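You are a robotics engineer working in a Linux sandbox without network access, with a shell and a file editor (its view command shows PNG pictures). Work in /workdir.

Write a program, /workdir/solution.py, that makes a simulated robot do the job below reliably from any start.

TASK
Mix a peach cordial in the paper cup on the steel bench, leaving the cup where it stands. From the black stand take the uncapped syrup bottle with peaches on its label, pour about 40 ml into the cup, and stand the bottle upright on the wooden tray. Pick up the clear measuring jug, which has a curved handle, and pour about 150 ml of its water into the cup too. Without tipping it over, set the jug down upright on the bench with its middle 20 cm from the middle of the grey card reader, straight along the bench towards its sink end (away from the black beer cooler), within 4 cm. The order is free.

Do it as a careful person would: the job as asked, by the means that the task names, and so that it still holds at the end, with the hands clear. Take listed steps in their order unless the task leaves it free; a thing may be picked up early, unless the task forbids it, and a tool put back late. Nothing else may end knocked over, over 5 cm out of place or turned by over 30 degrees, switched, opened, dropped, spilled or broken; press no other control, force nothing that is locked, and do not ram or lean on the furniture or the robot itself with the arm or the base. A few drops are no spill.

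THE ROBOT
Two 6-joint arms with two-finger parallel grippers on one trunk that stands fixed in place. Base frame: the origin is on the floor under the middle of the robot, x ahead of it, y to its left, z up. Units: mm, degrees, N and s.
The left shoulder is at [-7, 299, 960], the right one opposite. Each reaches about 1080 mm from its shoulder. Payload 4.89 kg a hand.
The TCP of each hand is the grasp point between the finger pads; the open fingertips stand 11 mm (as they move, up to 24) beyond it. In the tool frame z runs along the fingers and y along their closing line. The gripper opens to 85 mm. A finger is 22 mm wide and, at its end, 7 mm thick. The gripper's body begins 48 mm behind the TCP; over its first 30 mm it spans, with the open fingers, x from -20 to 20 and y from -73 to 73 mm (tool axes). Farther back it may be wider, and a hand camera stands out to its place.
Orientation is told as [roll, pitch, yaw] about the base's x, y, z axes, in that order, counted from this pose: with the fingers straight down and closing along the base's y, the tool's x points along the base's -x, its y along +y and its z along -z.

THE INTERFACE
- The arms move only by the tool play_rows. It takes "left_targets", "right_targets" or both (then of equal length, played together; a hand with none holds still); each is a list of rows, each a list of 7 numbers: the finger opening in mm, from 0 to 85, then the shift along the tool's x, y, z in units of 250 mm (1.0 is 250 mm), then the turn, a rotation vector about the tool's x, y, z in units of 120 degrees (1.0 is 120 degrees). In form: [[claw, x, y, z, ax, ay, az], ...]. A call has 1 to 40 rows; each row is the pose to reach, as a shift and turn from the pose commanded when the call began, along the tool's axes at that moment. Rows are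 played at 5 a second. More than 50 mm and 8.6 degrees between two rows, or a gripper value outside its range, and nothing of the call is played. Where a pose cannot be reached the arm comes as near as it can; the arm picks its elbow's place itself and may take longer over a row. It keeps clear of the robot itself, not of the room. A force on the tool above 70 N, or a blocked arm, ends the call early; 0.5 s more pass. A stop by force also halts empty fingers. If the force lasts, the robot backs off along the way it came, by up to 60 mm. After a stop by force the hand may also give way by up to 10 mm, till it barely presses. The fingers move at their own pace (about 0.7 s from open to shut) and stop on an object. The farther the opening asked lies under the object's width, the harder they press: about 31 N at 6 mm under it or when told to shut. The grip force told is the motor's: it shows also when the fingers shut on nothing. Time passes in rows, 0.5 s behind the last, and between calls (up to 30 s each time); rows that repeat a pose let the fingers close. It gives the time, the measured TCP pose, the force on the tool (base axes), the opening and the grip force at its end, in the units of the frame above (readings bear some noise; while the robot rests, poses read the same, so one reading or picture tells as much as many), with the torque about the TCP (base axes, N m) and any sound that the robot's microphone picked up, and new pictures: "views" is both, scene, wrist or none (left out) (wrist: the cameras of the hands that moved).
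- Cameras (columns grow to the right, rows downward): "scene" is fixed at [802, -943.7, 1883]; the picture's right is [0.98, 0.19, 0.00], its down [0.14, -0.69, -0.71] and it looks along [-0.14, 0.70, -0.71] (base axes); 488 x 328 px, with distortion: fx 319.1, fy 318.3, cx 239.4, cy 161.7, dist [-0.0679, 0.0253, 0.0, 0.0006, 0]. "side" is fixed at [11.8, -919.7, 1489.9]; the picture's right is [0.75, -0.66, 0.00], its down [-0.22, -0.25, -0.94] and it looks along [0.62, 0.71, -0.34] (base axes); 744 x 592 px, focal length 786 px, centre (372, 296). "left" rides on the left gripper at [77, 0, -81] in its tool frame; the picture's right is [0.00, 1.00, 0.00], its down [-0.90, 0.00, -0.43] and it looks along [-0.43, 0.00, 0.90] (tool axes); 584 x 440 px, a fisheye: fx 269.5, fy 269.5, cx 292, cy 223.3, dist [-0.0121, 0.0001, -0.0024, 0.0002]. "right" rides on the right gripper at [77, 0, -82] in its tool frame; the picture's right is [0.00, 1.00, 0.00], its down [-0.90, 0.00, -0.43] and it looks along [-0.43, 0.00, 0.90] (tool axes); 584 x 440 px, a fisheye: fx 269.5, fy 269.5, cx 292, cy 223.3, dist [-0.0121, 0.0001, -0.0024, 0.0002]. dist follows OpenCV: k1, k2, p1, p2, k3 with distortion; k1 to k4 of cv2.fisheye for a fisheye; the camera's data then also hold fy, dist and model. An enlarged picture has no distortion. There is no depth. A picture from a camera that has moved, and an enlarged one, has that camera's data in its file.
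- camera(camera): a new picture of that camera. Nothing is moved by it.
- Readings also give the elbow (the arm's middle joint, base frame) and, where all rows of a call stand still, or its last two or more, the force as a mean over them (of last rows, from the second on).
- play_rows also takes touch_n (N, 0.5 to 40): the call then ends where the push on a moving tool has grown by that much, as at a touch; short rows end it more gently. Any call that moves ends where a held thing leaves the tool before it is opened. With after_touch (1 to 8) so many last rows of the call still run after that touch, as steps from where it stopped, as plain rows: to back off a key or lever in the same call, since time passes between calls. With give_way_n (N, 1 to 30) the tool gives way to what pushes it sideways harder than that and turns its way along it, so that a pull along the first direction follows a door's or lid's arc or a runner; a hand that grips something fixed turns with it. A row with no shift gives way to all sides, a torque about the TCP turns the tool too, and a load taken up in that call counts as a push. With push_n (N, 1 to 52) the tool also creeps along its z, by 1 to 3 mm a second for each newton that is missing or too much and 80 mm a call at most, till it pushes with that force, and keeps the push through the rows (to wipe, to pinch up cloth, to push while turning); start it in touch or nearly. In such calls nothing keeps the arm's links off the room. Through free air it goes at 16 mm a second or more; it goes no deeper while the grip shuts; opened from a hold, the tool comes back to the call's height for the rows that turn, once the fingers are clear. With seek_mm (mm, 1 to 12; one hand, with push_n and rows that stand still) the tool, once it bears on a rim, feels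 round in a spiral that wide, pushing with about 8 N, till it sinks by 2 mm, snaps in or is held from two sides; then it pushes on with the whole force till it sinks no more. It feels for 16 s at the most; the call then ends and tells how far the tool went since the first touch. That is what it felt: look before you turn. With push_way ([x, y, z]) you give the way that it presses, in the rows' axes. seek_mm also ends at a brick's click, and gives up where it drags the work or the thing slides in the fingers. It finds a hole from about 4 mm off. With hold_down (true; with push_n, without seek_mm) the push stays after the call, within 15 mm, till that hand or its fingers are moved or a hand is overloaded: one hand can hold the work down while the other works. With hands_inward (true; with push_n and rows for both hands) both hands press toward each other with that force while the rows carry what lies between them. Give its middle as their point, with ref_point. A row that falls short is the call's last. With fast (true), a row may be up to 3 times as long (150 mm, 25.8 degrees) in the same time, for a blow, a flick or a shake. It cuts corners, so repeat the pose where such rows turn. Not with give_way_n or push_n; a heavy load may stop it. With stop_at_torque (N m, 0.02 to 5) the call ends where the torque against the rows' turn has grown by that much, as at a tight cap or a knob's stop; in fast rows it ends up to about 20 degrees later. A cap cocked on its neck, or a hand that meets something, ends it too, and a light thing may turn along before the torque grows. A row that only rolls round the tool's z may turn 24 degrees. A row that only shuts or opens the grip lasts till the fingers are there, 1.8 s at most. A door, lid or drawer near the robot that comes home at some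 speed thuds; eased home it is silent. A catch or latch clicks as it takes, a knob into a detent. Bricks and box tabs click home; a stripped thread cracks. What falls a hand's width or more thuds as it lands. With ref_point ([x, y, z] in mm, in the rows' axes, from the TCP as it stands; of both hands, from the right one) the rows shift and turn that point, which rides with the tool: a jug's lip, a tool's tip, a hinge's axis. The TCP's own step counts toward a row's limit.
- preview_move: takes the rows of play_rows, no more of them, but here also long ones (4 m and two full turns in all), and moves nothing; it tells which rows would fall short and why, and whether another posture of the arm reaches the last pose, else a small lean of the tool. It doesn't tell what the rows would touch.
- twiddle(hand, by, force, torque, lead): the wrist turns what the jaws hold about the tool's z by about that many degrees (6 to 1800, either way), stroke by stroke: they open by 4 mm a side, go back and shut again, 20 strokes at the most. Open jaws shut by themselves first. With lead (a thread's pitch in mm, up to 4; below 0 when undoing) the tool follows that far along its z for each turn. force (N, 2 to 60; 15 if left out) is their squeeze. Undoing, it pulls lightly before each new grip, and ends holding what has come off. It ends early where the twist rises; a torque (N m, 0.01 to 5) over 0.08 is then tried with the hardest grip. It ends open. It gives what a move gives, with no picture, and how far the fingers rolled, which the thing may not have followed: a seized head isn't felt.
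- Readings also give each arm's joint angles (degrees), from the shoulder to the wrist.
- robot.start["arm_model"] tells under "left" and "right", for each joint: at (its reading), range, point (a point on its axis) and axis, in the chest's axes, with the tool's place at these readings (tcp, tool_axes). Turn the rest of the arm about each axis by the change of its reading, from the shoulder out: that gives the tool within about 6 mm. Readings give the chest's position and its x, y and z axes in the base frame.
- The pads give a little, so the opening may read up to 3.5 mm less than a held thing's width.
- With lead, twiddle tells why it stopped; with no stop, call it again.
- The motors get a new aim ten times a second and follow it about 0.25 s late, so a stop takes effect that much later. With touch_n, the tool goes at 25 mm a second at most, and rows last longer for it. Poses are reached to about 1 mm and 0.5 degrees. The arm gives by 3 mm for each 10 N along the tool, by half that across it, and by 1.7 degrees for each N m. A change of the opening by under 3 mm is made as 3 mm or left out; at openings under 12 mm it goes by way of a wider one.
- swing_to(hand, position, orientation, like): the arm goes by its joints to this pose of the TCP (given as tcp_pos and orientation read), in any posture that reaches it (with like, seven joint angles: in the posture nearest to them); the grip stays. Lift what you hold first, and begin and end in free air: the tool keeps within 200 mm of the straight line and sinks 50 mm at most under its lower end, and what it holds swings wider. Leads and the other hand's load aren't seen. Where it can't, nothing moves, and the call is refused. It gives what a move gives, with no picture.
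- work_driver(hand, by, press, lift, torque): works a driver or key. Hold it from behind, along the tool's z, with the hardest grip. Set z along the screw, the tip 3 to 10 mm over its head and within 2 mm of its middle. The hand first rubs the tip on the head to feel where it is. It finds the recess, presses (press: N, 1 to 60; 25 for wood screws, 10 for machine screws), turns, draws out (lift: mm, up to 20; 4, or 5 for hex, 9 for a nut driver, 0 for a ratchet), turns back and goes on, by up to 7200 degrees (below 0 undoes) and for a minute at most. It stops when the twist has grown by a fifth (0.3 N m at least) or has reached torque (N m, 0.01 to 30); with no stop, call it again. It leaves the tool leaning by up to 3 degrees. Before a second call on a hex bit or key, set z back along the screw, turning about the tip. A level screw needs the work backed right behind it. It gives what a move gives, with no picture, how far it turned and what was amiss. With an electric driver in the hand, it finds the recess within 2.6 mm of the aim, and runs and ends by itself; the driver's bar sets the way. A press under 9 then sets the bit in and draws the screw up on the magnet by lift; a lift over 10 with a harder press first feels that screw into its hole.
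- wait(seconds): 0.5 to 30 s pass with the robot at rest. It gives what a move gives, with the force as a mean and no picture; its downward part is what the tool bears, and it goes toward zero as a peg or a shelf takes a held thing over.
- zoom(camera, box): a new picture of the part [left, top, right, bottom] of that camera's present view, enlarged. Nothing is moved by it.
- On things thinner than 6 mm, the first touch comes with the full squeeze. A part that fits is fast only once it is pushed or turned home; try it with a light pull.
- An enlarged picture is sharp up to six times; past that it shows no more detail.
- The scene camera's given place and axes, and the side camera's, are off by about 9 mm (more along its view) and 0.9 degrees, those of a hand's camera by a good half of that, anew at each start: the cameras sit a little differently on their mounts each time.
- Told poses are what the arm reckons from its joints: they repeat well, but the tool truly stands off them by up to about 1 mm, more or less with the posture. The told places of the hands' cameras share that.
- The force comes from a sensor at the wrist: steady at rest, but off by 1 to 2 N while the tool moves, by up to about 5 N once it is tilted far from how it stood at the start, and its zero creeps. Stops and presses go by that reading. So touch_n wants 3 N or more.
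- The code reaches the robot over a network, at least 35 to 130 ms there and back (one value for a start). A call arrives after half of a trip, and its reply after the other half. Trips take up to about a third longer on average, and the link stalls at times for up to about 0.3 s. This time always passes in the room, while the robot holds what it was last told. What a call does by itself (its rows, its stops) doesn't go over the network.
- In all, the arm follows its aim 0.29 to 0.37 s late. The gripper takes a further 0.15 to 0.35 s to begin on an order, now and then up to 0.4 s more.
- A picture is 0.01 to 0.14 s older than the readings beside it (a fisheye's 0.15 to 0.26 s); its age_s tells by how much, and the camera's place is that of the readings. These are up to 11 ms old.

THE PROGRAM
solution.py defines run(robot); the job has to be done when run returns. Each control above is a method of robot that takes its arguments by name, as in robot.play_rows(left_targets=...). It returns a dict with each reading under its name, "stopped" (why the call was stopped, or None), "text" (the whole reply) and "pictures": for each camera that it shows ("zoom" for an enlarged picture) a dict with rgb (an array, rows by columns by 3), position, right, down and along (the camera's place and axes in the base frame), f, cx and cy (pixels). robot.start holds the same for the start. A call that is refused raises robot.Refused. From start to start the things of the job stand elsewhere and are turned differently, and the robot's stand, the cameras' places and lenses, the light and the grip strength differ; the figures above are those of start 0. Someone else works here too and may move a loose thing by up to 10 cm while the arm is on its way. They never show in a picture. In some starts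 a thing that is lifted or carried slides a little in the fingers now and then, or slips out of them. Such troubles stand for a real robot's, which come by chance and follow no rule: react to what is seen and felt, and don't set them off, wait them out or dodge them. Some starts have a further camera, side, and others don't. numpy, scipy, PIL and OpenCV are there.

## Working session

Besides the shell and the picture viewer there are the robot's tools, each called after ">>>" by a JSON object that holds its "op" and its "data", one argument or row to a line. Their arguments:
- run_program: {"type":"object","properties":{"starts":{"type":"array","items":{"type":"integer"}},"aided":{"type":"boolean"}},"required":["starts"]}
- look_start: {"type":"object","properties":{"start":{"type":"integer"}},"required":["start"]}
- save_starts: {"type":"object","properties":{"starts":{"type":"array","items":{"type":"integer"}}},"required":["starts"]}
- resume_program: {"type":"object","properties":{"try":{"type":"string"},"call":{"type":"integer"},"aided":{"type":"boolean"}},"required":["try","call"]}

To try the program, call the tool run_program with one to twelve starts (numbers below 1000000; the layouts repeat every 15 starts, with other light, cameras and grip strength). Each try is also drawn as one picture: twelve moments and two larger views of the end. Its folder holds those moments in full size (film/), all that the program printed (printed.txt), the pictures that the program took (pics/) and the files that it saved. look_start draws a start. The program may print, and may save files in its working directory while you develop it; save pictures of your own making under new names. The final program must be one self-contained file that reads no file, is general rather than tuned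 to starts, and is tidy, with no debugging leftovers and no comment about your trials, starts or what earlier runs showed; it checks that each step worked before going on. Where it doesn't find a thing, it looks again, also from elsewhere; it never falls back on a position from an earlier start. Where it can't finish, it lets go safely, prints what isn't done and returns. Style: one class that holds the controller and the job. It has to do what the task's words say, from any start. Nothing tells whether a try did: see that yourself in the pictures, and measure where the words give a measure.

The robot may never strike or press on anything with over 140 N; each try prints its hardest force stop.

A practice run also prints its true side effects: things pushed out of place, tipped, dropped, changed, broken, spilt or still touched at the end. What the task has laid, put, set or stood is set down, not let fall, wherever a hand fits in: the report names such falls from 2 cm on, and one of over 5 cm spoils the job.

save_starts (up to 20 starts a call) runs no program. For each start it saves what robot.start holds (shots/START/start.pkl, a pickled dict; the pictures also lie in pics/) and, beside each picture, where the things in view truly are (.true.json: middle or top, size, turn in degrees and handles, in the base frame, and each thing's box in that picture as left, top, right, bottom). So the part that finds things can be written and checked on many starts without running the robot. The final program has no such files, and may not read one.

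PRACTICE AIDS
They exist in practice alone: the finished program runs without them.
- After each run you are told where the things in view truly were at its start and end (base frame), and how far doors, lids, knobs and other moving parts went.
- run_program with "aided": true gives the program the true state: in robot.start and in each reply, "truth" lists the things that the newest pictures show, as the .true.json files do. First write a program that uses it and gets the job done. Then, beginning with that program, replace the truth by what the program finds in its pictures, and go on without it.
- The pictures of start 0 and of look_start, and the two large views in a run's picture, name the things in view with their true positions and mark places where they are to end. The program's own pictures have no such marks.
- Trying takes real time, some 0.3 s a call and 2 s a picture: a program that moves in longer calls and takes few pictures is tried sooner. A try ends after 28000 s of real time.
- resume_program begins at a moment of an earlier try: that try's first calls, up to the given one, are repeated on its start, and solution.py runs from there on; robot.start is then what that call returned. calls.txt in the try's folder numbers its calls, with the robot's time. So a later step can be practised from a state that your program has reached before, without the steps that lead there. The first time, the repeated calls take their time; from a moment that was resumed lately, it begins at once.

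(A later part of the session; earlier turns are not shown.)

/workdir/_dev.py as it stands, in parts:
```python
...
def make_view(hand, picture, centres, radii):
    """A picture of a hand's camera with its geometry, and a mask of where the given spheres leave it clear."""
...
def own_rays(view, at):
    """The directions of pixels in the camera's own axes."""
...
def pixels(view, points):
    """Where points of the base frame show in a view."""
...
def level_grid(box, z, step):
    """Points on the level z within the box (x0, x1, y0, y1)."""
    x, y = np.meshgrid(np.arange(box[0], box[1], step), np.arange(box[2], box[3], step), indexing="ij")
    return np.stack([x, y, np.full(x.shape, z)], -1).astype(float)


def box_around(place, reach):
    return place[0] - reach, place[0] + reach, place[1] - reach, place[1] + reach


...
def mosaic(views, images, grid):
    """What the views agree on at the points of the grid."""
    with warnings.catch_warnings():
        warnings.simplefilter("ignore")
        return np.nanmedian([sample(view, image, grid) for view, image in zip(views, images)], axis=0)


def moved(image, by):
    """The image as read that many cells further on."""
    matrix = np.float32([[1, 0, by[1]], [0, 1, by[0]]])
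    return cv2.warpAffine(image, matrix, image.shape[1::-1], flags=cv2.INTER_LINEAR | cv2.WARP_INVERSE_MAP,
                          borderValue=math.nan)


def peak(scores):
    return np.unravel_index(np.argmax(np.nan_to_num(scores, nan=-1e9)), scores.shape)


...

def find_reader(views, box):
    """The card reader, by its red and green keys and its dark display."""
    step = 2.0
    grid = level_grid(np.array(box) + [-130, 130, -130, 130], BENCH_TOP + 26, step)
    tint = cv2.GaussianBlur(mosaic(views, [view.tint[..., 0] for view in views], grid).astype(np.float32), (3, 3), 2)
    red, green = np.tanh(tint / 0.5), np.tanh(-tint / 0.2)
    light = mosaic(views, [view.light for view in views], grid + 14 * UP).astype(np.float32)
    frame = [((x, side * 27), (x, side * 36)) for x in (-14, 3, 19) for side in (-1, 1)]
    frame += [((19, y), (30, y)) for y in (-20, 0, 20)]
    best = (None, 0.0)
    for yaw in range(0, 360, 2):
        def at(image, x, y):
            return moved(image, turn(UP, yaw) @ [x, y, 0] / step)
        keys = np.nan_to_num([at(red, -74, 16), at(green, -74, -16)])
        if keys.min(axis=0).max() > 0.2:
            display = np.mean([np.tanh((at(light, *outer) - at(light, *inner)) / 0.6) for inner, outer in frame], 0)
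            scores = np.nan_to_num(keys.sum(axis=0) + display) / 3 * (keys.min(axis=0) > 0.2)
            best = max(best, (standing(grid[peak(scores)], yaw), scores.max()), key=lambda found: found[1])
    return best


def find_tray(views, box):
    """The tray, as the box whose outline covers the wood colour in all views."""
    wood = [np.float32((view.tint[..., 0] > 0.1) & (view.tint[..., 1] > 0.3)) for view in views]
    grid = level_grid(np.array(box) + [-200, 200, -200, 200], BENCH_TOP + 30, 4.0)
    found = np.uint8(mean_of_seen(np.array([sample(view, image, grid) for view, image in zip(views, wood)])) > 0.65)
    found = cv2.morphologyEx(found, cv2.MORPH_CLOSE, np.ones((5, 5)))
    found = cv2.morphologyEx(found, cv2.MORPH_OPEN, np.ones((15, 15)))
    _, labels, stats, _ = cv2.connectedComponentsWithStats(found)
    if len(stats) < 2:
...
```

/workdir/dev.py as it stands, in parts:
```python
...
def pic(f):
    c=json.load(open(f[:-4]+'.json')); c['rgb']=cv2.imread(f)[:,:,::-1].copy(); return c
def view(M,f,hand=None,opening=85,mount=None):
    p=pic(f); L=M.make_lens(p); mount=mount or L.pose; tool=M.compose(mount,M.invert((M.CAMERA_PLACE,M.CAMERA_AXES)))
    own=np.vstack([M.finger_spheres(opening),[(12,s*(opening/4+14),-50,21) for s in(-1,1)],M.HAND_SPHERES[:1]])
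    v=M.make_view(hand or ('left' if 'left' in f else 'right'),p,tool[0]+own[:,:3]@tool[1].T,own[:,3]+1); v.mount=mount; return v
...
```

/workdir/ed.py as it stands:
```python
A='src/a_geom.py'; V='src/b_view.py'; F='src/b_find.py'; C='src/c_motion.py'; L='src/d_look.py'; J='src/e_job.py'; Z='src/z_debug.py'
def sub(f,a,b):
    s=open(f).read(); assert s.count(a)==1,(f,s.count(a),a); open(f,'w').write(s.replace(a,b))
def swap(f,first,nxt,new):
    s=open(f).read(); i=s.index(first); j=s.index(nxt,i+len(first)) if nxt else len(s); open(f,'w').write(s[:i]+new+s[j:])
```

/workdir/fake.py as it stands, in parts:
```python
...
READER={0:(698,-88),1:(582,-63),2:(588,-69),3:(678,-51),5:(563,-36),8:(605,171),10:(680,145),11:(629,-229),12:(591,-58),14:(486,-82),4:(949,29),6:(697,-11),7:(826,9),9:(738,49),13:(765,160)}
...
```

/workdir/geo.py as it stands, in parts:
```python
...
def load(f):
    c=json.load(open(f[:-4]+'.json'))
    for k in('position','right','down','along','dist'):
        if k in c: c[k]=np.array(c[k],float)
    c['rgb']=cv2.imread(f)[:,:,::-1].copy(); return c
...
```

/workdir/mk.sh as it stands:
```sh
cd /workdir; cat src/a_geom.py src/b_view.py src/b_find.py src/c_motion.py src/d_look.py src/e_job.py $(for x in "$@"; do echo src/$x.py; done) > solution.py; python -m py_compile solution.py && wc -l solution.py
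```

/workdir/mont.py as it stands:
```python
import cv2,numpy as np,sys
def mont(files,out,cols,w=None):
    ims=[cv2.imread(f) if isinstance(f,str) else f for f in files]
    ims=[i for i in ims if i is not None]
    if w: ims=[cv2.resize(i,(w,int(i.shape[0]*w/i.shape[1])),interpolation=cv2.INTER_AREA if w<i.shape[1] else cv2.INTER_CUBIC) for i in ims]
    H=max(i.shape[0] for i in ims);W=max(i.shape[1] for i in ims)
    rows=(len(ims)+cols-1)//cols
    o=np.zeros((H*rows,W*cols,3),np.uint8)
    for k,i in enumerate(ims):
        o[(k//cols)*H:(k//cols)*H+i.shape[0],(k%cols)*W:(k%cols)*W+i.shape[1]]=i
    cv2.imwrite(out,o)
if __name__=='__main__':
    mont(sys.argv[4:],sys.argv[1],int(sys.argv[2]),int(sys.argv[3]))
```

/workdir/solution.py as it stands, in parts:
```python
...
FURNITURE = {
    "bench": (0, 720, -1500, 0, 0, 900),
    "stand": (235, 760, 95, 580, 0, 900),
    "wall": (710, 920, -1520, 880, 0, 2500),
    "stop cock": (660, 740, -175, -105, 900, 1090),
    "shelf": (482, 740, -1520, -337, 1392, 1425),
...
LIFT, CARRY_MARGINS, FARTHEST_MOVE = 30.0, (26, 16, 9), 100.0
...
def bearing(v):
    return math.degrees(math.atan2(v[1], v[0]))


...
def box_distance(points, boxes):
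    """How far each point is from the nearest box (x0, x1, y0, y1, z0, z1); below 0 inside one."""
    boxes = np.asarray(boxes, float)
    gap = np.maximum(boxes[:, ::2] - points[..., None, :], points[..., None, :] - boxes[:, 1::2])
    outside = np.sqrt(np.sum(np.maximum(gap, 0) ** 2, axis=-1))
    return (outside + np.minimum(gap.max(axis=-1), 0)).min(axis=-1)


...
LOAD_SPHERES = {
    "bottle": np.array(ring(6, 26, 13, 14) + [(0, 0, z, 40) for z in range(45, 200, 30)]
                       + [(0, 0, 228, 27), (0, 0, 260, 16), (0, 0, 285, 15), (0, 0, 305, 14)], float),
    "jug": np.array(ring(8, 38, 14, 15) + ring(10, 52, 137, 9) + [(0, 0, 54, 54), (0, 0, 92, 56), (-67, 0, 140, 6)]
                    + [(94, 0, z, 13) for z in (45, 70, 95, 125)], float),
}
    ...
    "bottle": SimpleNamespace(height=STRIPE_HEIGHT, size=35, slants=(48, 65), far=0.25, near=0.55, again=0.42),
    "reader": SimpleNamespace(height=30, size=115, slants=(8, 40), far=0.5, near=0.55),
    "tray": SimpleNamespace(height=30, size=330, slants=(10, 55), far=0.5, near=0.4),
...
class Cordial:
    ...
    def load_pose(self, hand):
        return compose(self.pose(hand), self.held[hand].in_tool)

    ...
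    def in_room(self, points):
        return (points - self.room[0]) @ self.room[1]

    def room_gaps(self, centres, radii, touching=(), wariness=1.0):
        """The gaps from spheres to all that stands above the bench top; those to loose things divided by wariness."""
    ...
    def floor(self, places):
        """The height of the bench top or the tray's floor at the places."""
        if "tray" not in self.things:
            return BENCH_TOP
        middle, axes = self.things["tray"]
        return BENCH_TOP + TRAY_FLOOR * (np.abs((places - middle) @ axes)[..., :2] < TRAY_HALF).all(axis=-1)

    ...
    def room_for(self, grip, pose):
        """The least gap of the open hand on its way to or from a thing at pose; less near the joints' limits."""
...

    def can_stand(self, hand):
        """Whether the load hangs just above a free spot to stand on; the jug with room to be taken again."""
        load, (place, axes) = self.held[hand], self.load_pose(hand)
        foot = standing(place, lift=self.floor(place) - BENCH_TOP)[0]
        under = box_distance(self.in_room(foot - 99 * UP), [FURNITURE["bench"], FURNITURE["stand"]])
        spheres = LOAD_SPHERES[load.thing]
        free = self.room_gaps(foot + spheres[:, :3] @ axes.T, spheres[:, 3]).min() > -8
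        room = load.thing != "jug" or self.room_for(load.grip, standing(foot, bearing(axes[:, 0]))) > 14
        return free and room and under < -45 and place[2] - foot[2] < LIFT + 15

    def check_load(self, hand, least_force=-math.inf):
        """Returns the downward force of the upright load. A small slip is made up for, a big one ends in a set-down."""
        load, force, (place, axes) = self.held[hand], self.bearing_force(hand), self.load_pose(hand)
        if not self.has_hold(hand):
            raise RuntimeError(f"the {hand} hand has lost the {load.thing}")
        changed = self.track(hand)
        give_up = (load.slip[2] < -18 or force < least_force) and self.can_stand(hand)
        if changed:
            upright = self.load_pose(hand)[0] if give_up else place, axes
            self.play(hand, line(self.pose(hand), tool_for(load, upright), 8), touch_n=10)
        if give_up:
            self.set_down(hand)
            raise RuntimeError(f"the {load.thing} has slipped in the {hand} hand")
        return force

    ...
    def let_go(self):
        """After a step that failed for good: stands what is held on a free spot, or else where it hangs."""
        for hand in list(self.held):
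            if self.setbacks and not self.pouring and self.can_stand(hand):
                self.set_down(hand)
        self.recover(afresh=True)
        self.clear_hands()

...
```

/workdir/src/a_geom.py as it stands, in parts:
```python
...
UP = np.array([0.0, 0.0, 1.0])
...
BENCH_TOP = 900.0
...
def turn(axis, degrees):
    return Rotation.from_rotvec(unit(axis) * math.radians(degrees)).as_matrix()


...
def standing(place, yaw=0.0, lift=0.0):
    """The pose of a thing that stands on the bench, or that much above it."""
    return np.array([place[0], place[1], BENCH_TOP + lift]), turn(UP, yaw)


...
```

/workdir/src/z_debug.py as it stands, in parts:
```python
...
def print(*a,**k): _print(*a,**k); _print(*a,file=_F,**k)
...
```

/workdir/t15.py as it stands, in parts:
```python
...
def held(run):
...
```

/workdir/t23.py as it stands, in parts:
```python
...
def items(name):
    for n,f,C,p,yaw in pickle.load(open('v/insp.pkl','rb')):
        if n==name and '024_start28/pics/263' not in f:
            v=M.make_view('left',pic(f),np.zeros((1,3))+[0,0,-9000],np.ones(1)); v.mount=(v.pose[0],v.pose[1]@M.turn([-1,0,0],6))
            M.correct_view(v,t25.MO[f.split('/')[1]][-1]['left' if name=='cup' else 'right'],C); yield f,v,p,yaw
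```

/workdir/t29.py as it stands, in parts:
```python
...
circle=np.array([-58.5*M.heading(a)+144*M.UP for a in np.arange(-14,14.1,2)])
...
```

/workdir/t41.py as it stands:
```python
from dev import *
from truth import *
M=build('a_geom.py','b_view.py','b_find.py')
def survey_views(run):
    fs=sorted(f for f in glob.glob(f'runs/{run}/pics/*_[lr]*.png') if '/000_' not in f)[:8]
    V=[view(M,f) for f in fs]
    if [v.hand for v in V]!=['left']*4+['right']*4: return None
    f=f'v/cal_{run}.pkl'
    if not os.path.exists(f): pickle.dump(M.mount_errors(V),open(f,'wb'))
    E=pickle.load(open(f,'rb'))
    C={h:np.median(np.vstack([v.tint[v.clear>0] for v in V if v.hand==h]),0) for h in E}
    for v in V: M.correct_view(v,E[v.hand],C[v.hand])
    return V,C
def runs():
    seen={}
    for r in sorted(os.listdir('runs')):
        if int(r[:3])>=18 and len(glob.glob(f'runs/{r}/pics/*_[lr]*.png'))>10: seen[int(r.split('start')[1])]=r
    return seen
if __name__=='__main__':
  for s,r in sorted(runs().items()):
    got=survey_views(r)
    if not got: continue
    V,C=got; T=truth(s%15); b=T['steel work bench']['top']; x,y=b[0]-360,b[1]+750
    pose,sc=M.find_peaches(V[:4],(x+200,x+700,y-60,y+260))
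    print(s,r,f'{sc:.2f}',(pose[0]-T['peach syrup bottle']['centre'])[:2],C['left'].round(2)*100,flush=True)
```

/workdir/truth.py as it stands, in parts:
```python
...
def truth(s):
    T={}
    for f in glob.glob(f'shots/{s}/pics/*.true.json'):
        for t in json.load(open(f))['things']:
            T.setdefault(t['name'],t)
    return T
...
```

View /workdir/runs/034_start33/film.png

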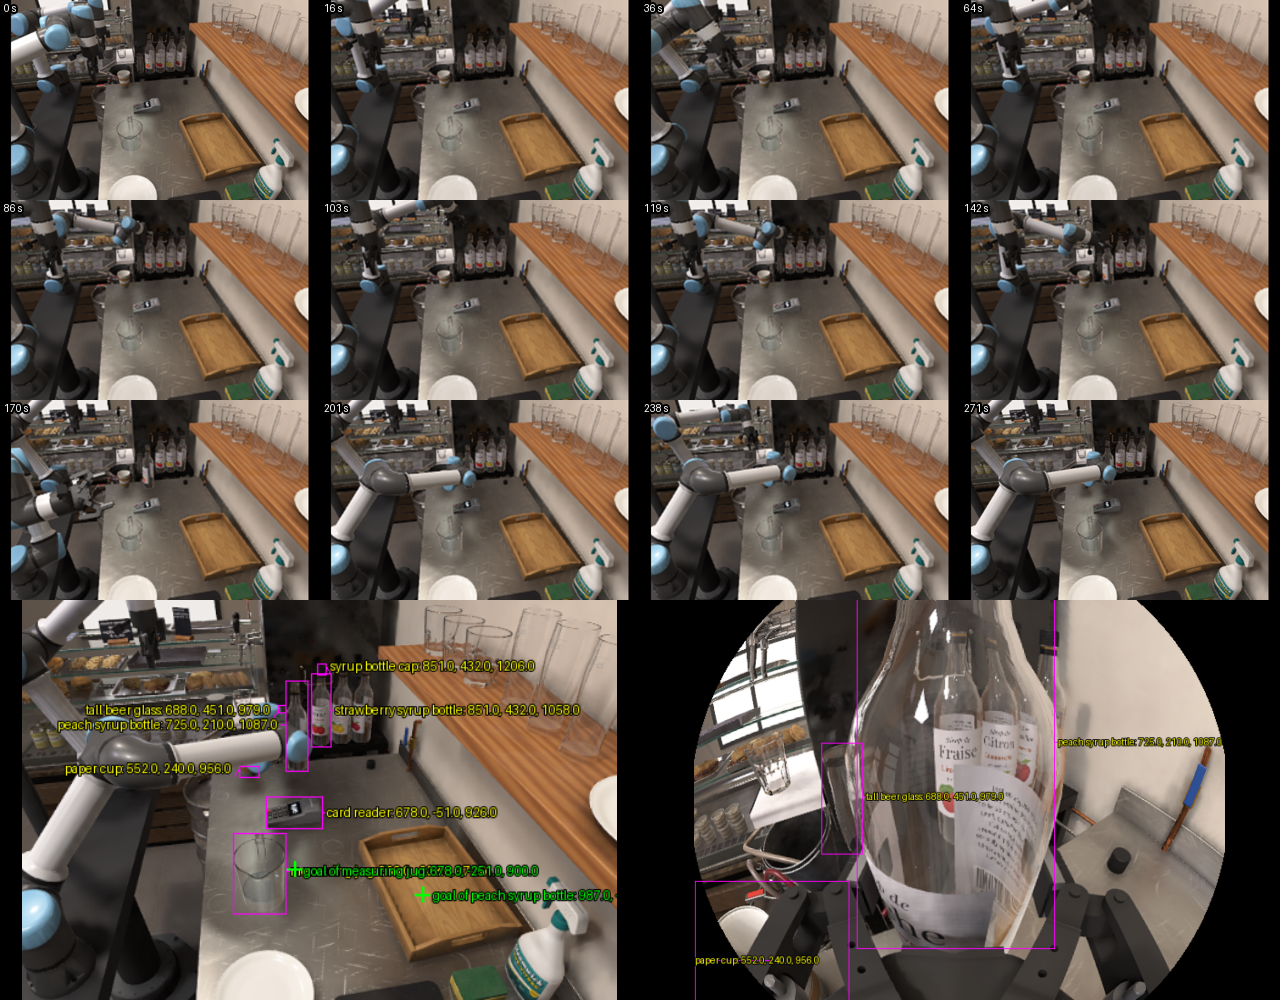

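```bash
cd /workdir && cat > t45.py <<'E'
from t41 import *
from fake import READER
# level-plane patches of every enlarged or plain hand picture, for tuning the reader's finder
out=[]
for r in sorted(os.listdir('runs')):
    if r[:3] not in ('034',) and r not in ('032_start128','032_start132','032_start133','032_start134','033_start30'): continue
    s=int(r.split('start')[1]); got=survey_views(r)
    if not got: continue
    V,C=got
    for f in sorted(glob.glob(f'runs/{r}/pics/*_zoom.png')):
        p=pic(f); v=M.make_view('left',p,np.zeros((1,3)),np.zeros(1)); v.tint=v.tint-np.float32((C['left']+C['right'])/2)
        eye,ax=v.pose; t=(926-eye[2])/ax[2,2]
        if not 100<t<900: continue
        at=eye+t*ax[:,2]
        if any(np.linalg.norm(eye-e)<2 and rr==r and abs(ff-p['f'])<20 for rr,e,ff in [(o[0],o[4],o[5]) for o in out[-3:]]): continue
        out.append((r,f,at,READER[s%15],eye,p['f'],(C['left']+C['right'])/2))
pickle.dump(out,open('v/zooms.pkl','wb')); print(len(out))
E
python t45.py; cat > t46.py <<'E'
from t41 import *
Z=pickle.load(open('v/zooms.pkl','rb'))[int(sys.argv[1])::2]
for r,f,at,true,eye,_,cast in Z:
    v=M.make_view('left',pic(f),np.zeros((1,3)),np.zeros(1)); v.tint=v.tint-np.float32(cast)
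    pose,sc=M.find_reader([v],M.box_around(at,140))
    ok=pose is not None and np.linalg.norm(pose[0][:2]-true)<25
    aimed=np.linalg.norm(at[:2]-true)<25
    print('T' if ok else 'F',int(aimed),f'{sc:.2f}',f,flush=True)
E
cat > r46.sh <<'E'
(OMP_NUM_THREADS=1 python t46.py 0 > /tmp/a.txt 2>&1 & sleep 2; OMP_NUM_THREADS=1 python t46.py 1 > /tmp/b.txt 2>&1; wait); cat /tmp/a.txt /tmp/b.txt > /tmp/c.txt
echo true aimed; grep "^T 1" /tmp/c.txt | sort -k3 -n | head -5; grep -c "^T 1" /tmp/c.txt; grep "^T 1" /tmp/c.txt | sort -k3 -n | awk '{printf "%s ",$3}'; echo; echo missed;  grep "^F 1" /tmp/c.txt | head -5; echo false; grep "^F" /tmp/c.txt | sort -k3 -nr | head -8
E
time sh r46.sh
```

```text
356
true aimed
0

missed
false
F 0 0.83 runs/034_start34/pics/113_zoom.png
F 0 0.82 runs/034_start34/pics/115_zoom.png
F 0 0.82 runs/033_start30/pics/099_zoom.png
F 0 0.81 runs/033_start30/pics/102_zoom.png
F 0 0.80 runs/033_start30/pics/103_zoom.png
F 0 0.79 runs/034_start35/pics/094_zoom.png
F 0 0.79 runs/033_start30/pics/037_zoom.png
F 0 0.78 runs/034_start35/pics/095_zoom.png
real	2m47.647s
user	5m27.492s
sys	0m1.177s
```

```bash
cd /workdir && grep -n READER fake.py | head -3; python - <<'E'
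from t41 import *
Z=pickle.load(open('v/zooms.pkl','rb'))
for r,f,at,true,eye,_,cast in Z:
    if f.endswith(('34/pics/113_zoom.png','start30/pics/099_zoom.png')):
        p=pic(f); v=M.make_view('left',p,np.zeros((1,3)),np.zeros(1)); v.tint=v.tint-np.float32(cast)
        print(f,at,true,p['cx'],p['cy'],p['rgb'].shape,M.find_reader([v],M.box_around(at,140)))
E
```

```text
4:READER={0:(698,-88),1:(582,-63),2:(588,-69),3:(678,-51),5:(563,-36),8:(605,171),10:(680,145),11:(629,-229),12:(591,-58),14:(486,-82),4:(949,29),6:(697,-11),7:(826,9),9:(738,49),13:(765,160)}
runs/033_start30/pics/099_zoom.png [737.6 297.  926. ] (698, -88) 298.9 722.9 (584, 584, 3) ((array([839.6, 477. , 900. ]), array([[-1. , -0.1,  0. ],
       [ 0.1, -1. ,  0. ],
       [ 0. ,  0. ,  1. ]])), np.float32(0.81999993))
runs/034_start34/pics/113_zoom.png [795.2 248.  926. ] (949, 29) 296.0 407.2 (584, 584, 3) ((array([817.2, 454. , 900. ]), array([[-0.7, -0.7,  0. ],
       [ 0.7, -0.7,  0. ],
       [ 0. ,  0. ,  1. ]])), np.float32(0.8251826))
```

```bash
cd /workdir && sed -i 's|eye,ax=v.pose; t=(926-eye\[2\])/ax\[2,2\]|eye,ax=v.pose; ray=ax@M.own_rays(v,v.size/2); t=(926-eye[2])/ray[2]|; s|at=eye+t\*ax\[:,2\]|at=eye+t*ray|' t45.py && python t45.py && python - <<'E'
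from ed import *
swap(F,"def find_reader(","def find_tray(",'''def find_reader(views, box):
    """The card reader, by its red and green keys amid colourless ones, and its dark display."""
    step, pad = 2.0, 50
    grid = level_grid(np.array(box) + np.array([-1, 1, -1, 1]) * pad * step, BENCH_TOP + 26, step)
    tint = cv2.GaussianBlur(mosaic(views, [view.tint[..., 0] for view in views], grid).astype(np.float32), (3, 3), 2)
    red, green = np.tanh(tint / 0.5), np.tanh(-tint / 0.2)
    light = mosaic(views, [view.light for view in views], grid + 14 * UP).astype(np.float32)
    frame = [((x, side * 27), (x, side * 36)) for x in (-14, 3, 19) for side in (-1, 1)]
    frame += [((19, y), (30, y)) for y in (-20, 0, 20)]
    around = [(-74, -32), (-74, 0), (-74, 32), (-56, -16), (-56, 0), (-56, 16), (-40, -16), (-40, 16)]
    best = (None, 0.0)
    for yaw in range(0, 360, 2):
        def at(image, x, y):
            return moved(image, turn(UP, yaw) @ [x, y, 0] / step)[pad:-pad, pad:-pad]
        keys = np.nan_to_num([at(red, -74, 16), at(green, -74, -16)])
        if keys.min(axis=0).max() > 0.2:
            display = np.mean([np.tanh((at(light, *outer) - at(light, *inner)) / 0.6) for inner, outer in frame], 0)
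            colour = np.ptp([at(tint, *mark) for mark in around], axis=0)
            scores = np.nan_to_num(keys.sum(axis=0) + display - 4 * np.maximum(colour - 0.1, 0)) / 3
            scores *= keys.min(axis=0) > 0.2
            if scores.max() > best[1]:
                best = standing(grid[pad:, pad:][peak(scores)], yaw), scores.max()
    return best


''')
E
time sh r46.sh
```

```text
316
true aimed
T 1 0.81 runs/034_start27/pics/451_zoom.png
T 1 0.82 runs/034_start35/pics/306_zoom.png
T 1 0.83 runs/033_start30/pics/425_zoom.png
T 1 0.85 runs/032_start134/pics/363_zoom.png
T 1 0.85 runs/034_start27/pics/183_zoom.png
27
0.81 0.82 0.83 0.85 0.85 0.85 0.86 0.86 0.87 0.88 0.88 0.88 0.89 0.89 0.90 0.90 0.91 0.91 0.91 0.92 0.92 0.92 0.93 0.93 0.94 0.95 0.95 
missed
false
F 0 0.78 runs/033_start30/pics/037_zoom.png
F 0 0.65 runs/034_start35/pics/095_zoom.png
F 0 0.65 runs/033_start30/pics/095_zoom.png
F 0 0.64 runs/034_start33/pics/124_zoom.png
F 0 0.64 runs/033_start30/pics/296_zoom.png
F 0 0.63 runs/034_start35/pics/094_zoom.png
F 0 0.63 runs/034_start33/pics/169_zoom.png
F 0 0.63 runs/034_start27/pics/143_zoom.png
real	2m1.956s
user	3m53.962s
sys	0m0.792s
```

```bash
cd /workdir && cat > t47.py <<'E'
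from t41 import *
from mont import mont
Z={z[1]:z for z in pickle.load(open('v/zooms.pkl','rb'))}
L=sorted([l.split() for l in open('/tmp/c.txt') if l[0]=='F'],key=lambda l:-float(l[2]))[:7]+[[l.split() for l in open('/tmp/c.txt') if l[:3]=='T 1'][0]]
ims=[]
for l in L:
    r,f,at,true,eye,_,cast=Z[l[3]]
    v=M.make_view('left',pic(f),np.zeros((1,3)),np.zeros(1)); v.tint=v.tint-np.float32(cast)
    pose,sc=M.find_reader([v],M.box_around(at,140)); im=cv2.imread(f)
    for x,y,c in((-74,16,(0,0,255)),(-74,-16,(0,255,0)),(0,0,(255,0,0))):
        cv2.circle(im,tuple(int(a) for a in M.pixels(v,pose[0]+pose[1]@[x,y,26])),9,c,2)
    cv2.putText(im,f'{sc:.2f} {pose[0][:2].round()}',(5,25),0,0.8,(0,255,255),2); ims.append(im)
mont(ims,'v/a.png',4,330)
E
python t47.py
```

```text
(no output)
```

View /workdir/v/a.png

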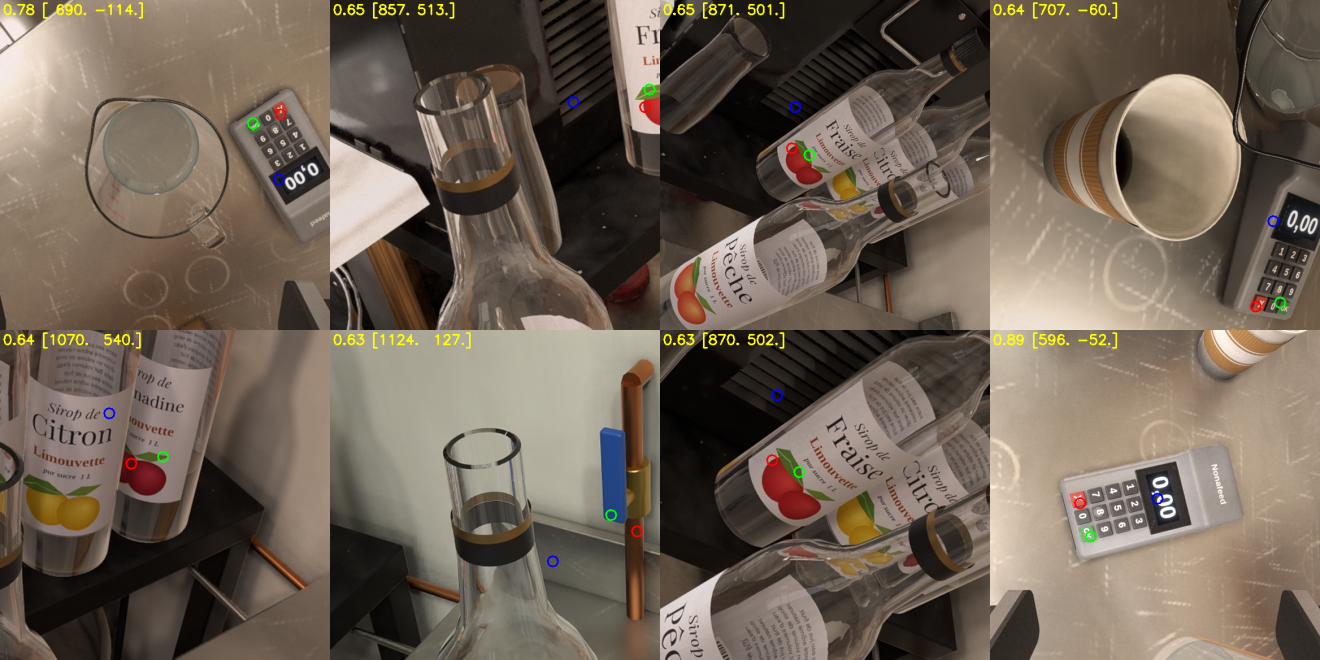

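```bash
cd /workdir && python - <<'E'
from ed import *
swap(F,"def find_reader(","def find_tray(",'''def find_reader(views, box):
    """The card reader, by its red and green keys amid colourless ones, and its dark display."""
    step = 2.0
    grid = level_grid(np.array(box) + [-130, 130, -130, 130], BENCH_TOP + 26, step)
    tint = cv2.GaussianBlur(mosaic(views, [view.tint[..., 0] for view in views], grid).astype(np.float32), (3, 3), 2)
    red, green = np.tanh(tint / 0.5), np.tanh(-tint / 0.2)
    light = mosaic(views, [view.light for view in views], grid + 14 * UP).astype(np.float32)
    frame = [((x, side * 27), (x, side * 36)) for x in (-14, 3, 19) for side in (-1, 1)]
    frame += [((19, y), (30, y)) for y in (-20, 0, 20)]
    around = [(-74, -32), (-74, 0), (-74, 32), (-56, -16), (-56, 0), (-56, 16), (-40, -16), (-40, 16)]
    best = (standing(grid[0, 0]), 0.0)
    for yaw in range(0, 360, 2):
        def at(image, x, y):
            return moved(image, turn(UP, yaw) @ [x, y, 0] / step)
        keys = np.nan_to_num([at(red, -74, 16), at(green, -74, -16)])
        if keys.min(axis=0).max() > 0.2:
            display = np.mean([np.tanh((at(light, *outer) - at(light, *inner)) / 0.6) for inner, outer in frame], 0)
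            colour = np.maximum(np.ptp([at(tint, *mark) for mark in around], axis=0) - 0.1, 0)
            scores = np.nan_to_num(keys.sum(axis=0) + display - 4 * colour) / 3 * (keys.min(axis=0) > 0.2)
            best = max(best, (standing(grid[peak(scores)], yaw), scores.max()), key=lambda found: found[1])
    (x, y, _), _ = best[0]
    return best[0], best[1] * (box[0] < x < box[1] and box[2] < y < box[3])


''')
E
cat > t48.py <<'E'
from t41 import *
from fake import READER
for s,r in sorted(runs().items())[int(sys.argv[1])::2]:
    got=survey_views(r)
    if not got: continue
    V,C=got; T=truth(s%15); b=T['steel work bench']['top']; x,y=b[0]-360,b[1]+750; true=np.array(READER[s%15])
    p,sc=M.find_reader(V,(x+30,x+660,y-950,y-30)); o=f'{s} survey {sc:.2f} {np.linalg.norm(p[0][:2]-true):.0f} close'
    for f in sorted(glob.glob(f'runs/{r}/pics/*_zoom.png'))[-3:]:
        v=M.make_view('left',pic(f),np.zeros((1,3)),np.zeros(1)); v.tint=v.tint-np.float32(C['right'])
        eye,ax=v.pose; ray=ax@M.own_rays(v,v.size/2); at=eye+(926-eye[2])/ray[2]*ray
        if np.linalg.norm(at[:2]-true)<25:
            p,sc=M.find_reader([v],M.box_around(true,25)); o+=f' {sc:.2f}'
    print(o,flush=True)
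E
(OMP_NUM_THREADS=1 timeout 570 python t48.py 0 > /tmp/a.txt 2>&1 & sleep 2; OMP_NUM_THREADS=1 timeout 560 python t48.py 1 > /tmp/b.txt 2>&1; wait); cat /tmp/a.txt /tmp/b.txt > /tmp/d.txt; wc -l < /tmp/d.txt; echo survey; awk '{print $3"/"$4}' /tmp/d.txt | sort -n | tr '\n' ' '; echo; echo close;  awk '$6{print $6}' /tmp/d.txt | sort -n | tr '\n' ' '
```

```text
68
survey
0.72/2 0.74/1 0.74/4 0.75/1 0.75/2 0.76/1 0.76/1 0.76/2 0.77/1 0.77/2 0.77/2 0.77/2 0.77/3 0.77/3 0.78/1 0.78/1 0.78/1 0.78/1 0.78/1 0.78/2 0.78/3 0.78/3 0.78/3 0.79/1 0.79/1 0.79/1 0.79/1 0.79/2 0.79/2 0.79/2 0.79/2 0.79/3 0.79/3 0.80/1 0.80/1 0.80/2 0.80/3 0.80/3 0.80/4 0.80/4 0.80/4 0.80/4 0.81/1 0.81/2 0.81/2 0.81/2 0.81/3 0.82/1 0.82/2 0.82/2 0.82/2 0.82/2 0.82/4 0.83/1 0.83/1 0.83/1 0.83/2 0.83/2 0.83/2 0.83/3 0.83/3 0.84/1 0.84/1 0.84/2 0.84/4 0.84/4 0.84/5 0.86/4 
close
0.80 0.85 0.86 0.86 0.86 0.86 0.86 0.87 0.87 0.88 0.88 0.88 0.88 0.89 0.89 0.89 0.90 0.90 0.90 0.90 0.90 0.90 0.90 0.90 0.90 0.91 0.91 0.91 0.91 0.91 0.92 0.92 0.92 0.92 0.92 0.92 0.92 0.92 0.92 0.92 0.92 0.93 0.93 0.93 0.93 0.93 0.93 0.93 0.93 0.93 0.93 0.93 0.93 0.93 0.94 0.94 0.94 0.94 0.94 0.94 0.94 0.94 0.95 
```

```bash
cd /workdir && python - <<'E'
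from ed import *
sub(A,'slants=(8, 40), far=0.5, near=0.55)','slants=(8, 40), far=0.55, near=0.7)')
swap(J,"    def can_stand(self, hand):","    def check_load(",'''    def can_stand(self, hand, at_a_pinch=False):
        """Whether the load hangs just above a top; unless at a pinch, at a free spot with room to take it again."""
        load, (place, axes) = self.held[hand], self.load_pose(hand)
        foot = standing(place, lift=self.floor(place) - BENCH_TOP)[0]
        under = box_distance(self.in_room(foot - 99 * UP), [FURNITURE["bench"], FURNITURE["stand"]])
        spheres = LOAD_SPHERES[load.thing]
        free = self.room_gaps(foot + spheres[:, :3] @ axes.T, spheres[:, 3]).min() > -8
        room = load.thing != "jug" or self.room_for(load.grip, standing(foot, bearing(axes[:, 0]))) > 14
        return under < -45 and place[2] - foot[2] < LIFT + 15 and (at_a_pinch or free and room)

''')
sub(J,"not self.pouring and self.can_stand(hand):","not self.pouring and self.can_stand(hand, at_a_pinch=self.setbacks > 3):")
E
sh mk.sh z_debug x_move; sh mk.sh >/dev/null; awk 'length>120' solution.py; sh mk.sh z_debug x_move
```

```text
1967 solution.py
1967 solution.py
```

>>> {"op": "run_program", "data": {
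  "starts": [33,25,28,24],
  "aided": true
}}

```text
start 33: the program ran to its end; ended at 861 s after 531 calls; force stops 0; side effects: none; picture: runs/035_start33/film.png
truly, at the start (base frame, mm): peach syrup bottle middle [766.0, 431.0, 1058.0], turned -48.0 degrees; paper cup middle [552.0, 240.0, 956.0], turned -124.0 degrees; serving tray top [987.0, -404.0, 909.0], turned 94.0 degrees; measuring jug middle [568.0, -338.0, 972.0], turned 87.0 degrees; steel work bench top [770.0, -460.0, 900.0], turned -90.0 degrees; card reader enter key middle [604.0, -67.0, 925.0], slid to -0.0 (shut 0.0, open 2.0); card reader cancel key middle [604.0, -34.0, 925.0], slid to -0.0 (shut 0.0, open 2.0); card reader nine key middle [621.0, -67.0, 928.0], slid to -0.0 (shut 0.0, open 2.0); card reader zero key middle [604.0, -51.0, 925.0], slid to -0.0 (shut 0.0, open 2.0); card reader seven key middle [621.0, -34.0, 928.0], slid to -0.0 (shut 0.0, open 2.0); card reader six key middle [637.0, -67.0, 931.0], slid to -0.0 (shut 0.0, open 2.0); card reader eight key middle [621.0, -51.0, 928.0], slid to -0.0 (shut 0.0, open 2.0); card reader four key middle [637.0, -34.0, 931.0], slid to -0.0 (shut 0.0, open 2.0); card reader five key middle [637.0, -51.0, 931.0], slid to -0.0 (shut 0.0, open 2.0); card reader three key middle [653.0, -67.0, 934.0], slid to -0.0 (shut 0.0, open 2.0); card reader one key middle [653.0, -34.0, 934.0], slid to -0.0 (shut 0.0, open 2.0)
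truly, at the end (base frame, mm): peach syrup bottle middle [993.0, -404.0, 1067.0], turned -134.0 degrees; paper cup middle [552.0, 240.0, 956.0], turned -124.0 degrees; serving tray top [987.0, -404.0, 909.0], turned 94.0 degrees; measuring jug middle [682.0, -243.0, 972.0], turned 111.0 degrees; steel work bench top [770.0, -460.0, 900.0], turned -90.0 degrees; chilled water tap handle middle [553.0, 598.0, 1339.0], turned to 0.0 degrees (shut 0.0, open 48.0)
truly, parts that move: card reader enter key slides from 0 (shut) to 2 (open) mm: -0 at the start, -0 to -0 on the way, -0 at the end; card reader cancel key slides from 0 (shut) to 2 (open) mm: -0 at the start, -0 to -0 on the way, -0 at the end; card reader nine key slides from 0 (shut) to 2 (open) mm: -0 at the start, -0 to -0 on the way, -0 at the end; card reader zero key slides from 0 (shut) to 2 (open) mm: -0 at the start, -0 to -0 on the way, -0 at the end; card reader seven key slides from 0 (shut) to 2 (open) mm: -0 at the start, -0 to -0 on the way, -0 at the end; card reader six key slides from 0 (shut) to 2 (open) mm: -0 at the start, -0 to -0 on the way, -0 at the end; card reader eight key slides from 0 (shut) to 2 (open) mm: -0 at the start, -0 to -0 on the way, -0 at the end; card reader four key slides from 0 (shut) to 2 (open) mm: -0 at the start, -0 to -0 on the way, -0 at the end
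add syrup: the bottle isn't where it was
add syrup: the reader has been moved
add syrup: the reader has been moved
add syrup: the jug has been moved
[315] IN HAND bottle [  0.2  -0.7 -31.5] tilt 0 told 0 z 32 w 75.6
add syrup: the bottle has slipped in the right hand
stand bottle on tray: the reader has been moved
add water: the jug isn't where it was
Done: 40 ml of syrup and 146 ml of water.

start 25: the program ran to its end; ended at 612 s after 386 calls; force stops 0; side effects: none; picture: runs/035_start25/film.png
truly, at the start (base frame, mm): peach syrup bottle middle [616.0, 431.0, 1058.0], turned -48.0 degrees; paper cup middle [373.0, 69.0, 956.0], turned -82.0 degrees; serving tray top [813.0, -360.0, 909.0], turned -91.0 degrees; measuring jug middle [539.0, -344.0, 972.0], turned 98.0 degrees; steel work bench top [620.0, -460.0, 900.0], turned -90.0 degrees; syrup bottle cap middle [701.0, 432.0, 1206.0], turned -28.0 degrees; card reader cancel key middle [606.0, 161.0, 925.0], slid to -0.0 (shut 0.0, open 2.0); card reader seven key middle [623.0, 161.0, 928.0], slid to -0.0 (shut 0.0, open 2.0); tall beer glass middle [538.0, 451.0, 979.0], turned 75.0 degrees; card reader zero key middle [606.0, 145.0, 925.0], slid to -0.0 (shut 0.0, open 2.0); card reader four key middle [639.0, 161.0, 931.0], slid to -0.0 (shut 0.0, open 2.0); card reader eight key middle [623.0, 145.0, 928.0], slid to -0.0 (shut 0.0, open 2.0); card reader enter key middle [606.0, 128.0, 925.0], slid to -0.0 (shut 0.0, open 2.0); card reader five key middle [639.0, 145.0, 931.0], slid to -0.0 (shut 0.0, open 2.0); card reader one key middle [655.0, 161.0, 934.0], slid to -0.0 (shut 0.0, open 2.0); card reader nine key middle [623.0, 128.0, 928.0], slid to -0.0 (shut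 0.0, open 2.0)
truly, at the end (base frame, mm): peach syrup bottle middle [838.0, -363.0, 1067.0], turned -128.0 degrees; paper cup middle [373.0, 69.0, 956.0], turned -82.0 degrees; serving tray top [813.0, -360.0, 909.0], turned -91.0 degrees; measuring jug middle [676.0, -47.0, 972.0], turned 130.0 degrees; steel work bench top [620.0, -460.0, 900.0], turned -90.0 degrees; water flow lever middle [436.0, 563.0, 1274.0], turned to 80.0 degrees (shut 0.0, open 90.0); chilled water tap handle middle [403.0, 598.0, 1339.0], turned to 0.0 degrees (shut 0.0, open 48.0); beer tap handle middle [403.0, 683.0, 1345.0], turned to 0.0 degrees (shut 0.0, open 48.0)
truly, parts that move: card reader cancel key slides from 0 (shut) to 2 (open) mm: -0 at the start, -0 to -0 on the way, -0 at the end; card reader seven key slides from 0 (shut) to 2 (open) mm: -0 at the start, -0 to -0 on the way, -0 at the end; card reader zero key slides from 0 (shut) to 2 (open) mm: -0 at the start, -0 to -0 on the way, -0 at the end; card reader four key slides from 0 (shut) to 2 (open) mm: -0 at the start, -0 to -0 on the way, -0 at the end; card reader eight key slides from 0 (shut) to 2 (open) mm: -0 at the start, -0 to -0 on the way, -0 at the end; card reader enter key slides from 0 (shut) to 2 (open) mm: -0 at the start, -0 to -0 on the way, -0 at the end; card reader five key slides from 0 (shut) to 2 (open) mm: -0 at the start, -0 to -0 on the way, -0 at the end; card reader one key slides from 0 (shut) to 2 (open) mm: -0 at the start, -0 to -0 on the way, -0 at the end
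add syrup: the bottle isn't where it was
add water: the jug isn't where it was
Done: 42 ml of syrup and 148 ml of water.

start 28: the program ran to its end; ended at 762 s after 431 calls; force stops 0; side effects: none; picture: runs/035_start28/film.png
truly, at the start (base frame, mm): peach syrup bottle middle [766.0, 431.0, 1058.0], turned -48.0 degrees; paper cup middle [595.0, 246.0, 956.0], turned 157.0 degrees; serving tray top [926.0, -366.0, 909.0], turned 96.0 degrees; measuring jug middle [642.0, -260.0, 972.0], turned -89.0 degrees; steel work bench top [770.0, -460.0, 900.0], turned -90.0 degrees
truly, at the end (base frame, mm): peach syrup bottle middle [932.0, -370.0, 1067.0], turned -89.0 degrees; paper cup middle [595.0, 246.0, 956.0], turned 157.0 degrees; serving tray top [926.0, -366.0, 909.0], turned 96.0 degrees; measuring jug middle [764.0, -34.0, 972.0], turned 131.0 degrees; steel work bench top [770.0, -460.0, 900.0], turned -90.0 degrees; water flow lever middle [585.0, 563.0, 1274.0], turned to 80.0 degrees (shut 0.0, open 90.0); chilled water tap handle middle [553.0, 598.0, 1339.0], turned to 0.0 degrees (shut 0.0, open 48.0)
truly, parts that move: water flow lever turns from 0 (shut) to 90 (open) degrees: 80 at the start, 80 to 80 on the way, 80 at the end; chilled water tap handle turns from 0 (shut) to 48 (open) degrees: 0 at the start, 0 to 0 on the way, 0 at the end; card reader cancel key slides from 0 (shut) to 2 (open) mm: -0 at the start, -0 to -0 on the way, -0 at the end; card reader seven key slides from 0 (shut) to 2 (open) mm: -0 at the start, -0 to -0 on the way, -0 at the end; card reader zero key slides from 0 (shut) to 2 (open) mm: -0 at the start, -0 to -0 on the way, -0 at the end; card reader four key slides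 from 0 (shut) to 2 (open) mm: -0 at the start, -0 to -0 on the way, -0 at the end; card reader eight key slides from 0 (shut) to 2 (open) mm: -0 at the start, -0 to -0 on the way, -0 at the end; card reader enter key slides from 0 (shut) to 2 (open) mm: -0 at the start, -0 to -0 on the way, -0 at the end
add syrup: the bottle isn't where it was
add water: the jug isn't where it was
Done: 37 ml of syrup and 146 ml of water.

start 24: the program ran to its end; ended at 779 s after 455 calls; force stops 0; side effects: none; picture: runs/035_start24/film.png
truly, at the start (base frame, mm): peach syrup bottle middle [766.0, 381.0, 1058.0], turned -48.0 degrees; paper cup middle [568.0, 183.0, 956.0], turned 113.0 degrees; serving tray top [934.0, -456.0, 909.0], turned -11.0 degrees; measuring jug middle [624.0, -335.0, 972.0], turned -83.0 degrees; steel work bench top [770.0, -510.0, 900.0], turned -90.0 degrees; card reader enter key middle [667.0, 30.0, 925.0], slid to -0.0 (shut 0.0, open 2.0); card reader nine key middle [684.0, 30.0, 928.0], slid to -0.0 (shut 0.0, open 2.0); card reader six key middle [700.0, 30.0, 931.0], slid to -0.0 (shut 0.0, open 2.0); card reader zero key middle [667.0, 47.0, 925.0], slid to -0.0 (shut 0.0, open 2.0); card reader three key middle [716.0, 30.0, 934.0], slid to -0.0 (shut 0.0, open 2.0); card reader eight key middle [684.0, 47.0, 928.0], slid to -0.0 (shut 0.0, open 2.0); water flow lever middle [586.0, 513.0, 1274.0], turned to 80.0 degrees (shut 0.0, open 90.0); card reader five key middle [700.0, 47.0, 931.0], slid to -0.0 (shut 0.0, open 2.0); card reader cancel key middle [667.0, 63.0, 925.0], slid to -0.0 (shut 0.0, open 2.0); card reader two key middle [716.0, 47.0, 934.0], slid to -0.0 (shut 0.0, open 2.0); card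 reader seven key middle [684.0, 63.0, 928.0], slid to -0.0 (shut 0.0, open 2.0)
truly, at the end (base frame, mm): peach syrup bottle middle [938.0, -463.0, 1067.0], turned -114.0 degrees; paper cup middle [568.0, 183.0, 956.0], turned 113.0 degrees; serving tray top [934.0, -456.0, 909.0], turned -11.0 degrees; measuring jug middle [738.0, -161.0, 972.0], turned -62.0 degrees; steel work bench top [770.0, -510.0, 900.0], turned -90.0 degrees; chilled water tap handle middle [553.0, 548.0, 1339.0], turned to 0.0 degrees (shut 0.0, open 48.0)
truly, parts that move: card reader enter key slides from 0 (shut) to 2 (open) mm: -0 at the start, -0 to -0 on the way, -0 at the end; card reader nine key slides from 0 (shut) to 2 (open) mm: -0 at the start, -0 to -0 on the way, -0 at the end; card reader six key slides from 0 (shut) to 2 (open) mm: -0 at the start, -0 to -0 on the way, -0 at the end; card reader zero key slides from 0 (shut) to 2 (open) mm: -0 at the start, -0 to -0 on the way, -0 at the end; card reader three key slides from 0 (shut) to 2 (open) mm: -0 at the start, -0 to -0 on the way, -0 at the end; card reader eight key slides from 0 (shut) to 2 (open) mm: -0 at the start, -0 to -0 on the way, -0 at the end; water flow lever turns from 0 (shut) to 90 (open) degrees: 80 at the start, 80 to 80 on the way, 80 at the end; card reader five key slides from 0 (shut) to 2 (open) mm: -0 at the start, -0 to -0 on the way, -0 at the end
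add syrup: the bottle isn't where it was
stand bottle on tray: the tray has been moved
[433] MOVED bottle [ 930. -466. 1069.] -> [ 937. -462. 1067.] yaw -113.0 -114.0 tilt 1 tcp dist [988, 8]
add water: there is no room to take the jug
Done: 39 ml of syrup and 145 ml of water.
```

```bash
cd /workdir && ls runs | tail -20 && grep -nE "reader|FAKE|UNSEEN" runs/035_start33/log.txt | head -60; ls runs/035_start33; wc -l src/*.py
```

```text
032_start136
032_start137
033_start21
033_start22
033_start30
033_start31
033_start32
033_start33
033_start34
033_start35
034_start22
034_start23
034_start27
034_start33
034_start34
034_start35
035_start24
035_start25
035_start28
035_start33
5:[58] FAKE survey cup [-67.3 -53.7]
6:[58] FAKE survey jug [14.9 58.6]
7:[58] FAKE survey reader [-16.3  76.2]
18:[139] FAKE pick bottle [ 68.2 -12.3]
32:[194] see reader 0.00 [679.7 -45.8] -2 REJECTED
33:[194] see reader 0.00 [677.7 -45.8] -2 REJECTED
34:[201] inspected left reader 11s change [ 22. -76.]
35:add syrup: the reader has been moved
40:[221] see reader 0.00 [673.7 -19.8] 20 REJECTED
41:[221] see reader 0.68 [672.7 -18.8] 22 REJECTED
42:[228] inspected left reader 11s change [-8. 26.]
43:add syrup: the reader has been moved
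52:[263] see reader 0.00 [681.7 -47.8] -2 REJECTED
53:[270] inspected left reader 10s change [  1. -21.]
68:[369] see reader 0.00 [681.7 -45.8] 0 REJECTED
69:[374] inspected left reader 9s change [  1. -21.]
76:[460] see reader 0.00 [681.7 -47.8] -2 REJECTED
77:[464] inspected left reader 10s change [  7. -27.]
78:stand bottle on tray: the reader has been moved
82:[494] inspected left reader 5s change [ 1. -1.]
94:[594] FAKE pick jug [11.8 60.4]
106:[656] inspected left reader 4s change [1. 1.]
117:[769] see reader 0.70 [682.7 -50.8] -2 REJECTED
118:[769] see reader 0.69 [682.7 -50.8] -2 REJECTED
119:[769] see reader 0.57 [681.7 -49.8] -2 
120:[776] inspected left reader 11s change [0. 6.]
129:[844] inspected right reader 3s change [-1. -3.]
calls.txt
film
film.png
log.txt
pics
printed.txt
solution.py
   488 src/a_geom.py
   343 src/b_find.py
   167 src/b_view.py
   252 src/c_motion.py
   146 src/d_look.py
    76 src/d_plan.py
   478 src/e_job.py
    35 src/x_dump.py
    50 src/x_exp.py
    79 src/x_exp2.py
    41 src/x_grip.py
    20 src/x_move.py
    29 src/x_prev.py
    19 src/x_prof.py
    15 src/x_rim.py
    20 src/x_survey.py
    16 src/x_weigh.py
    23 src/x_weigh2.py
    73 src/z_debug.py
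  2370 total
```

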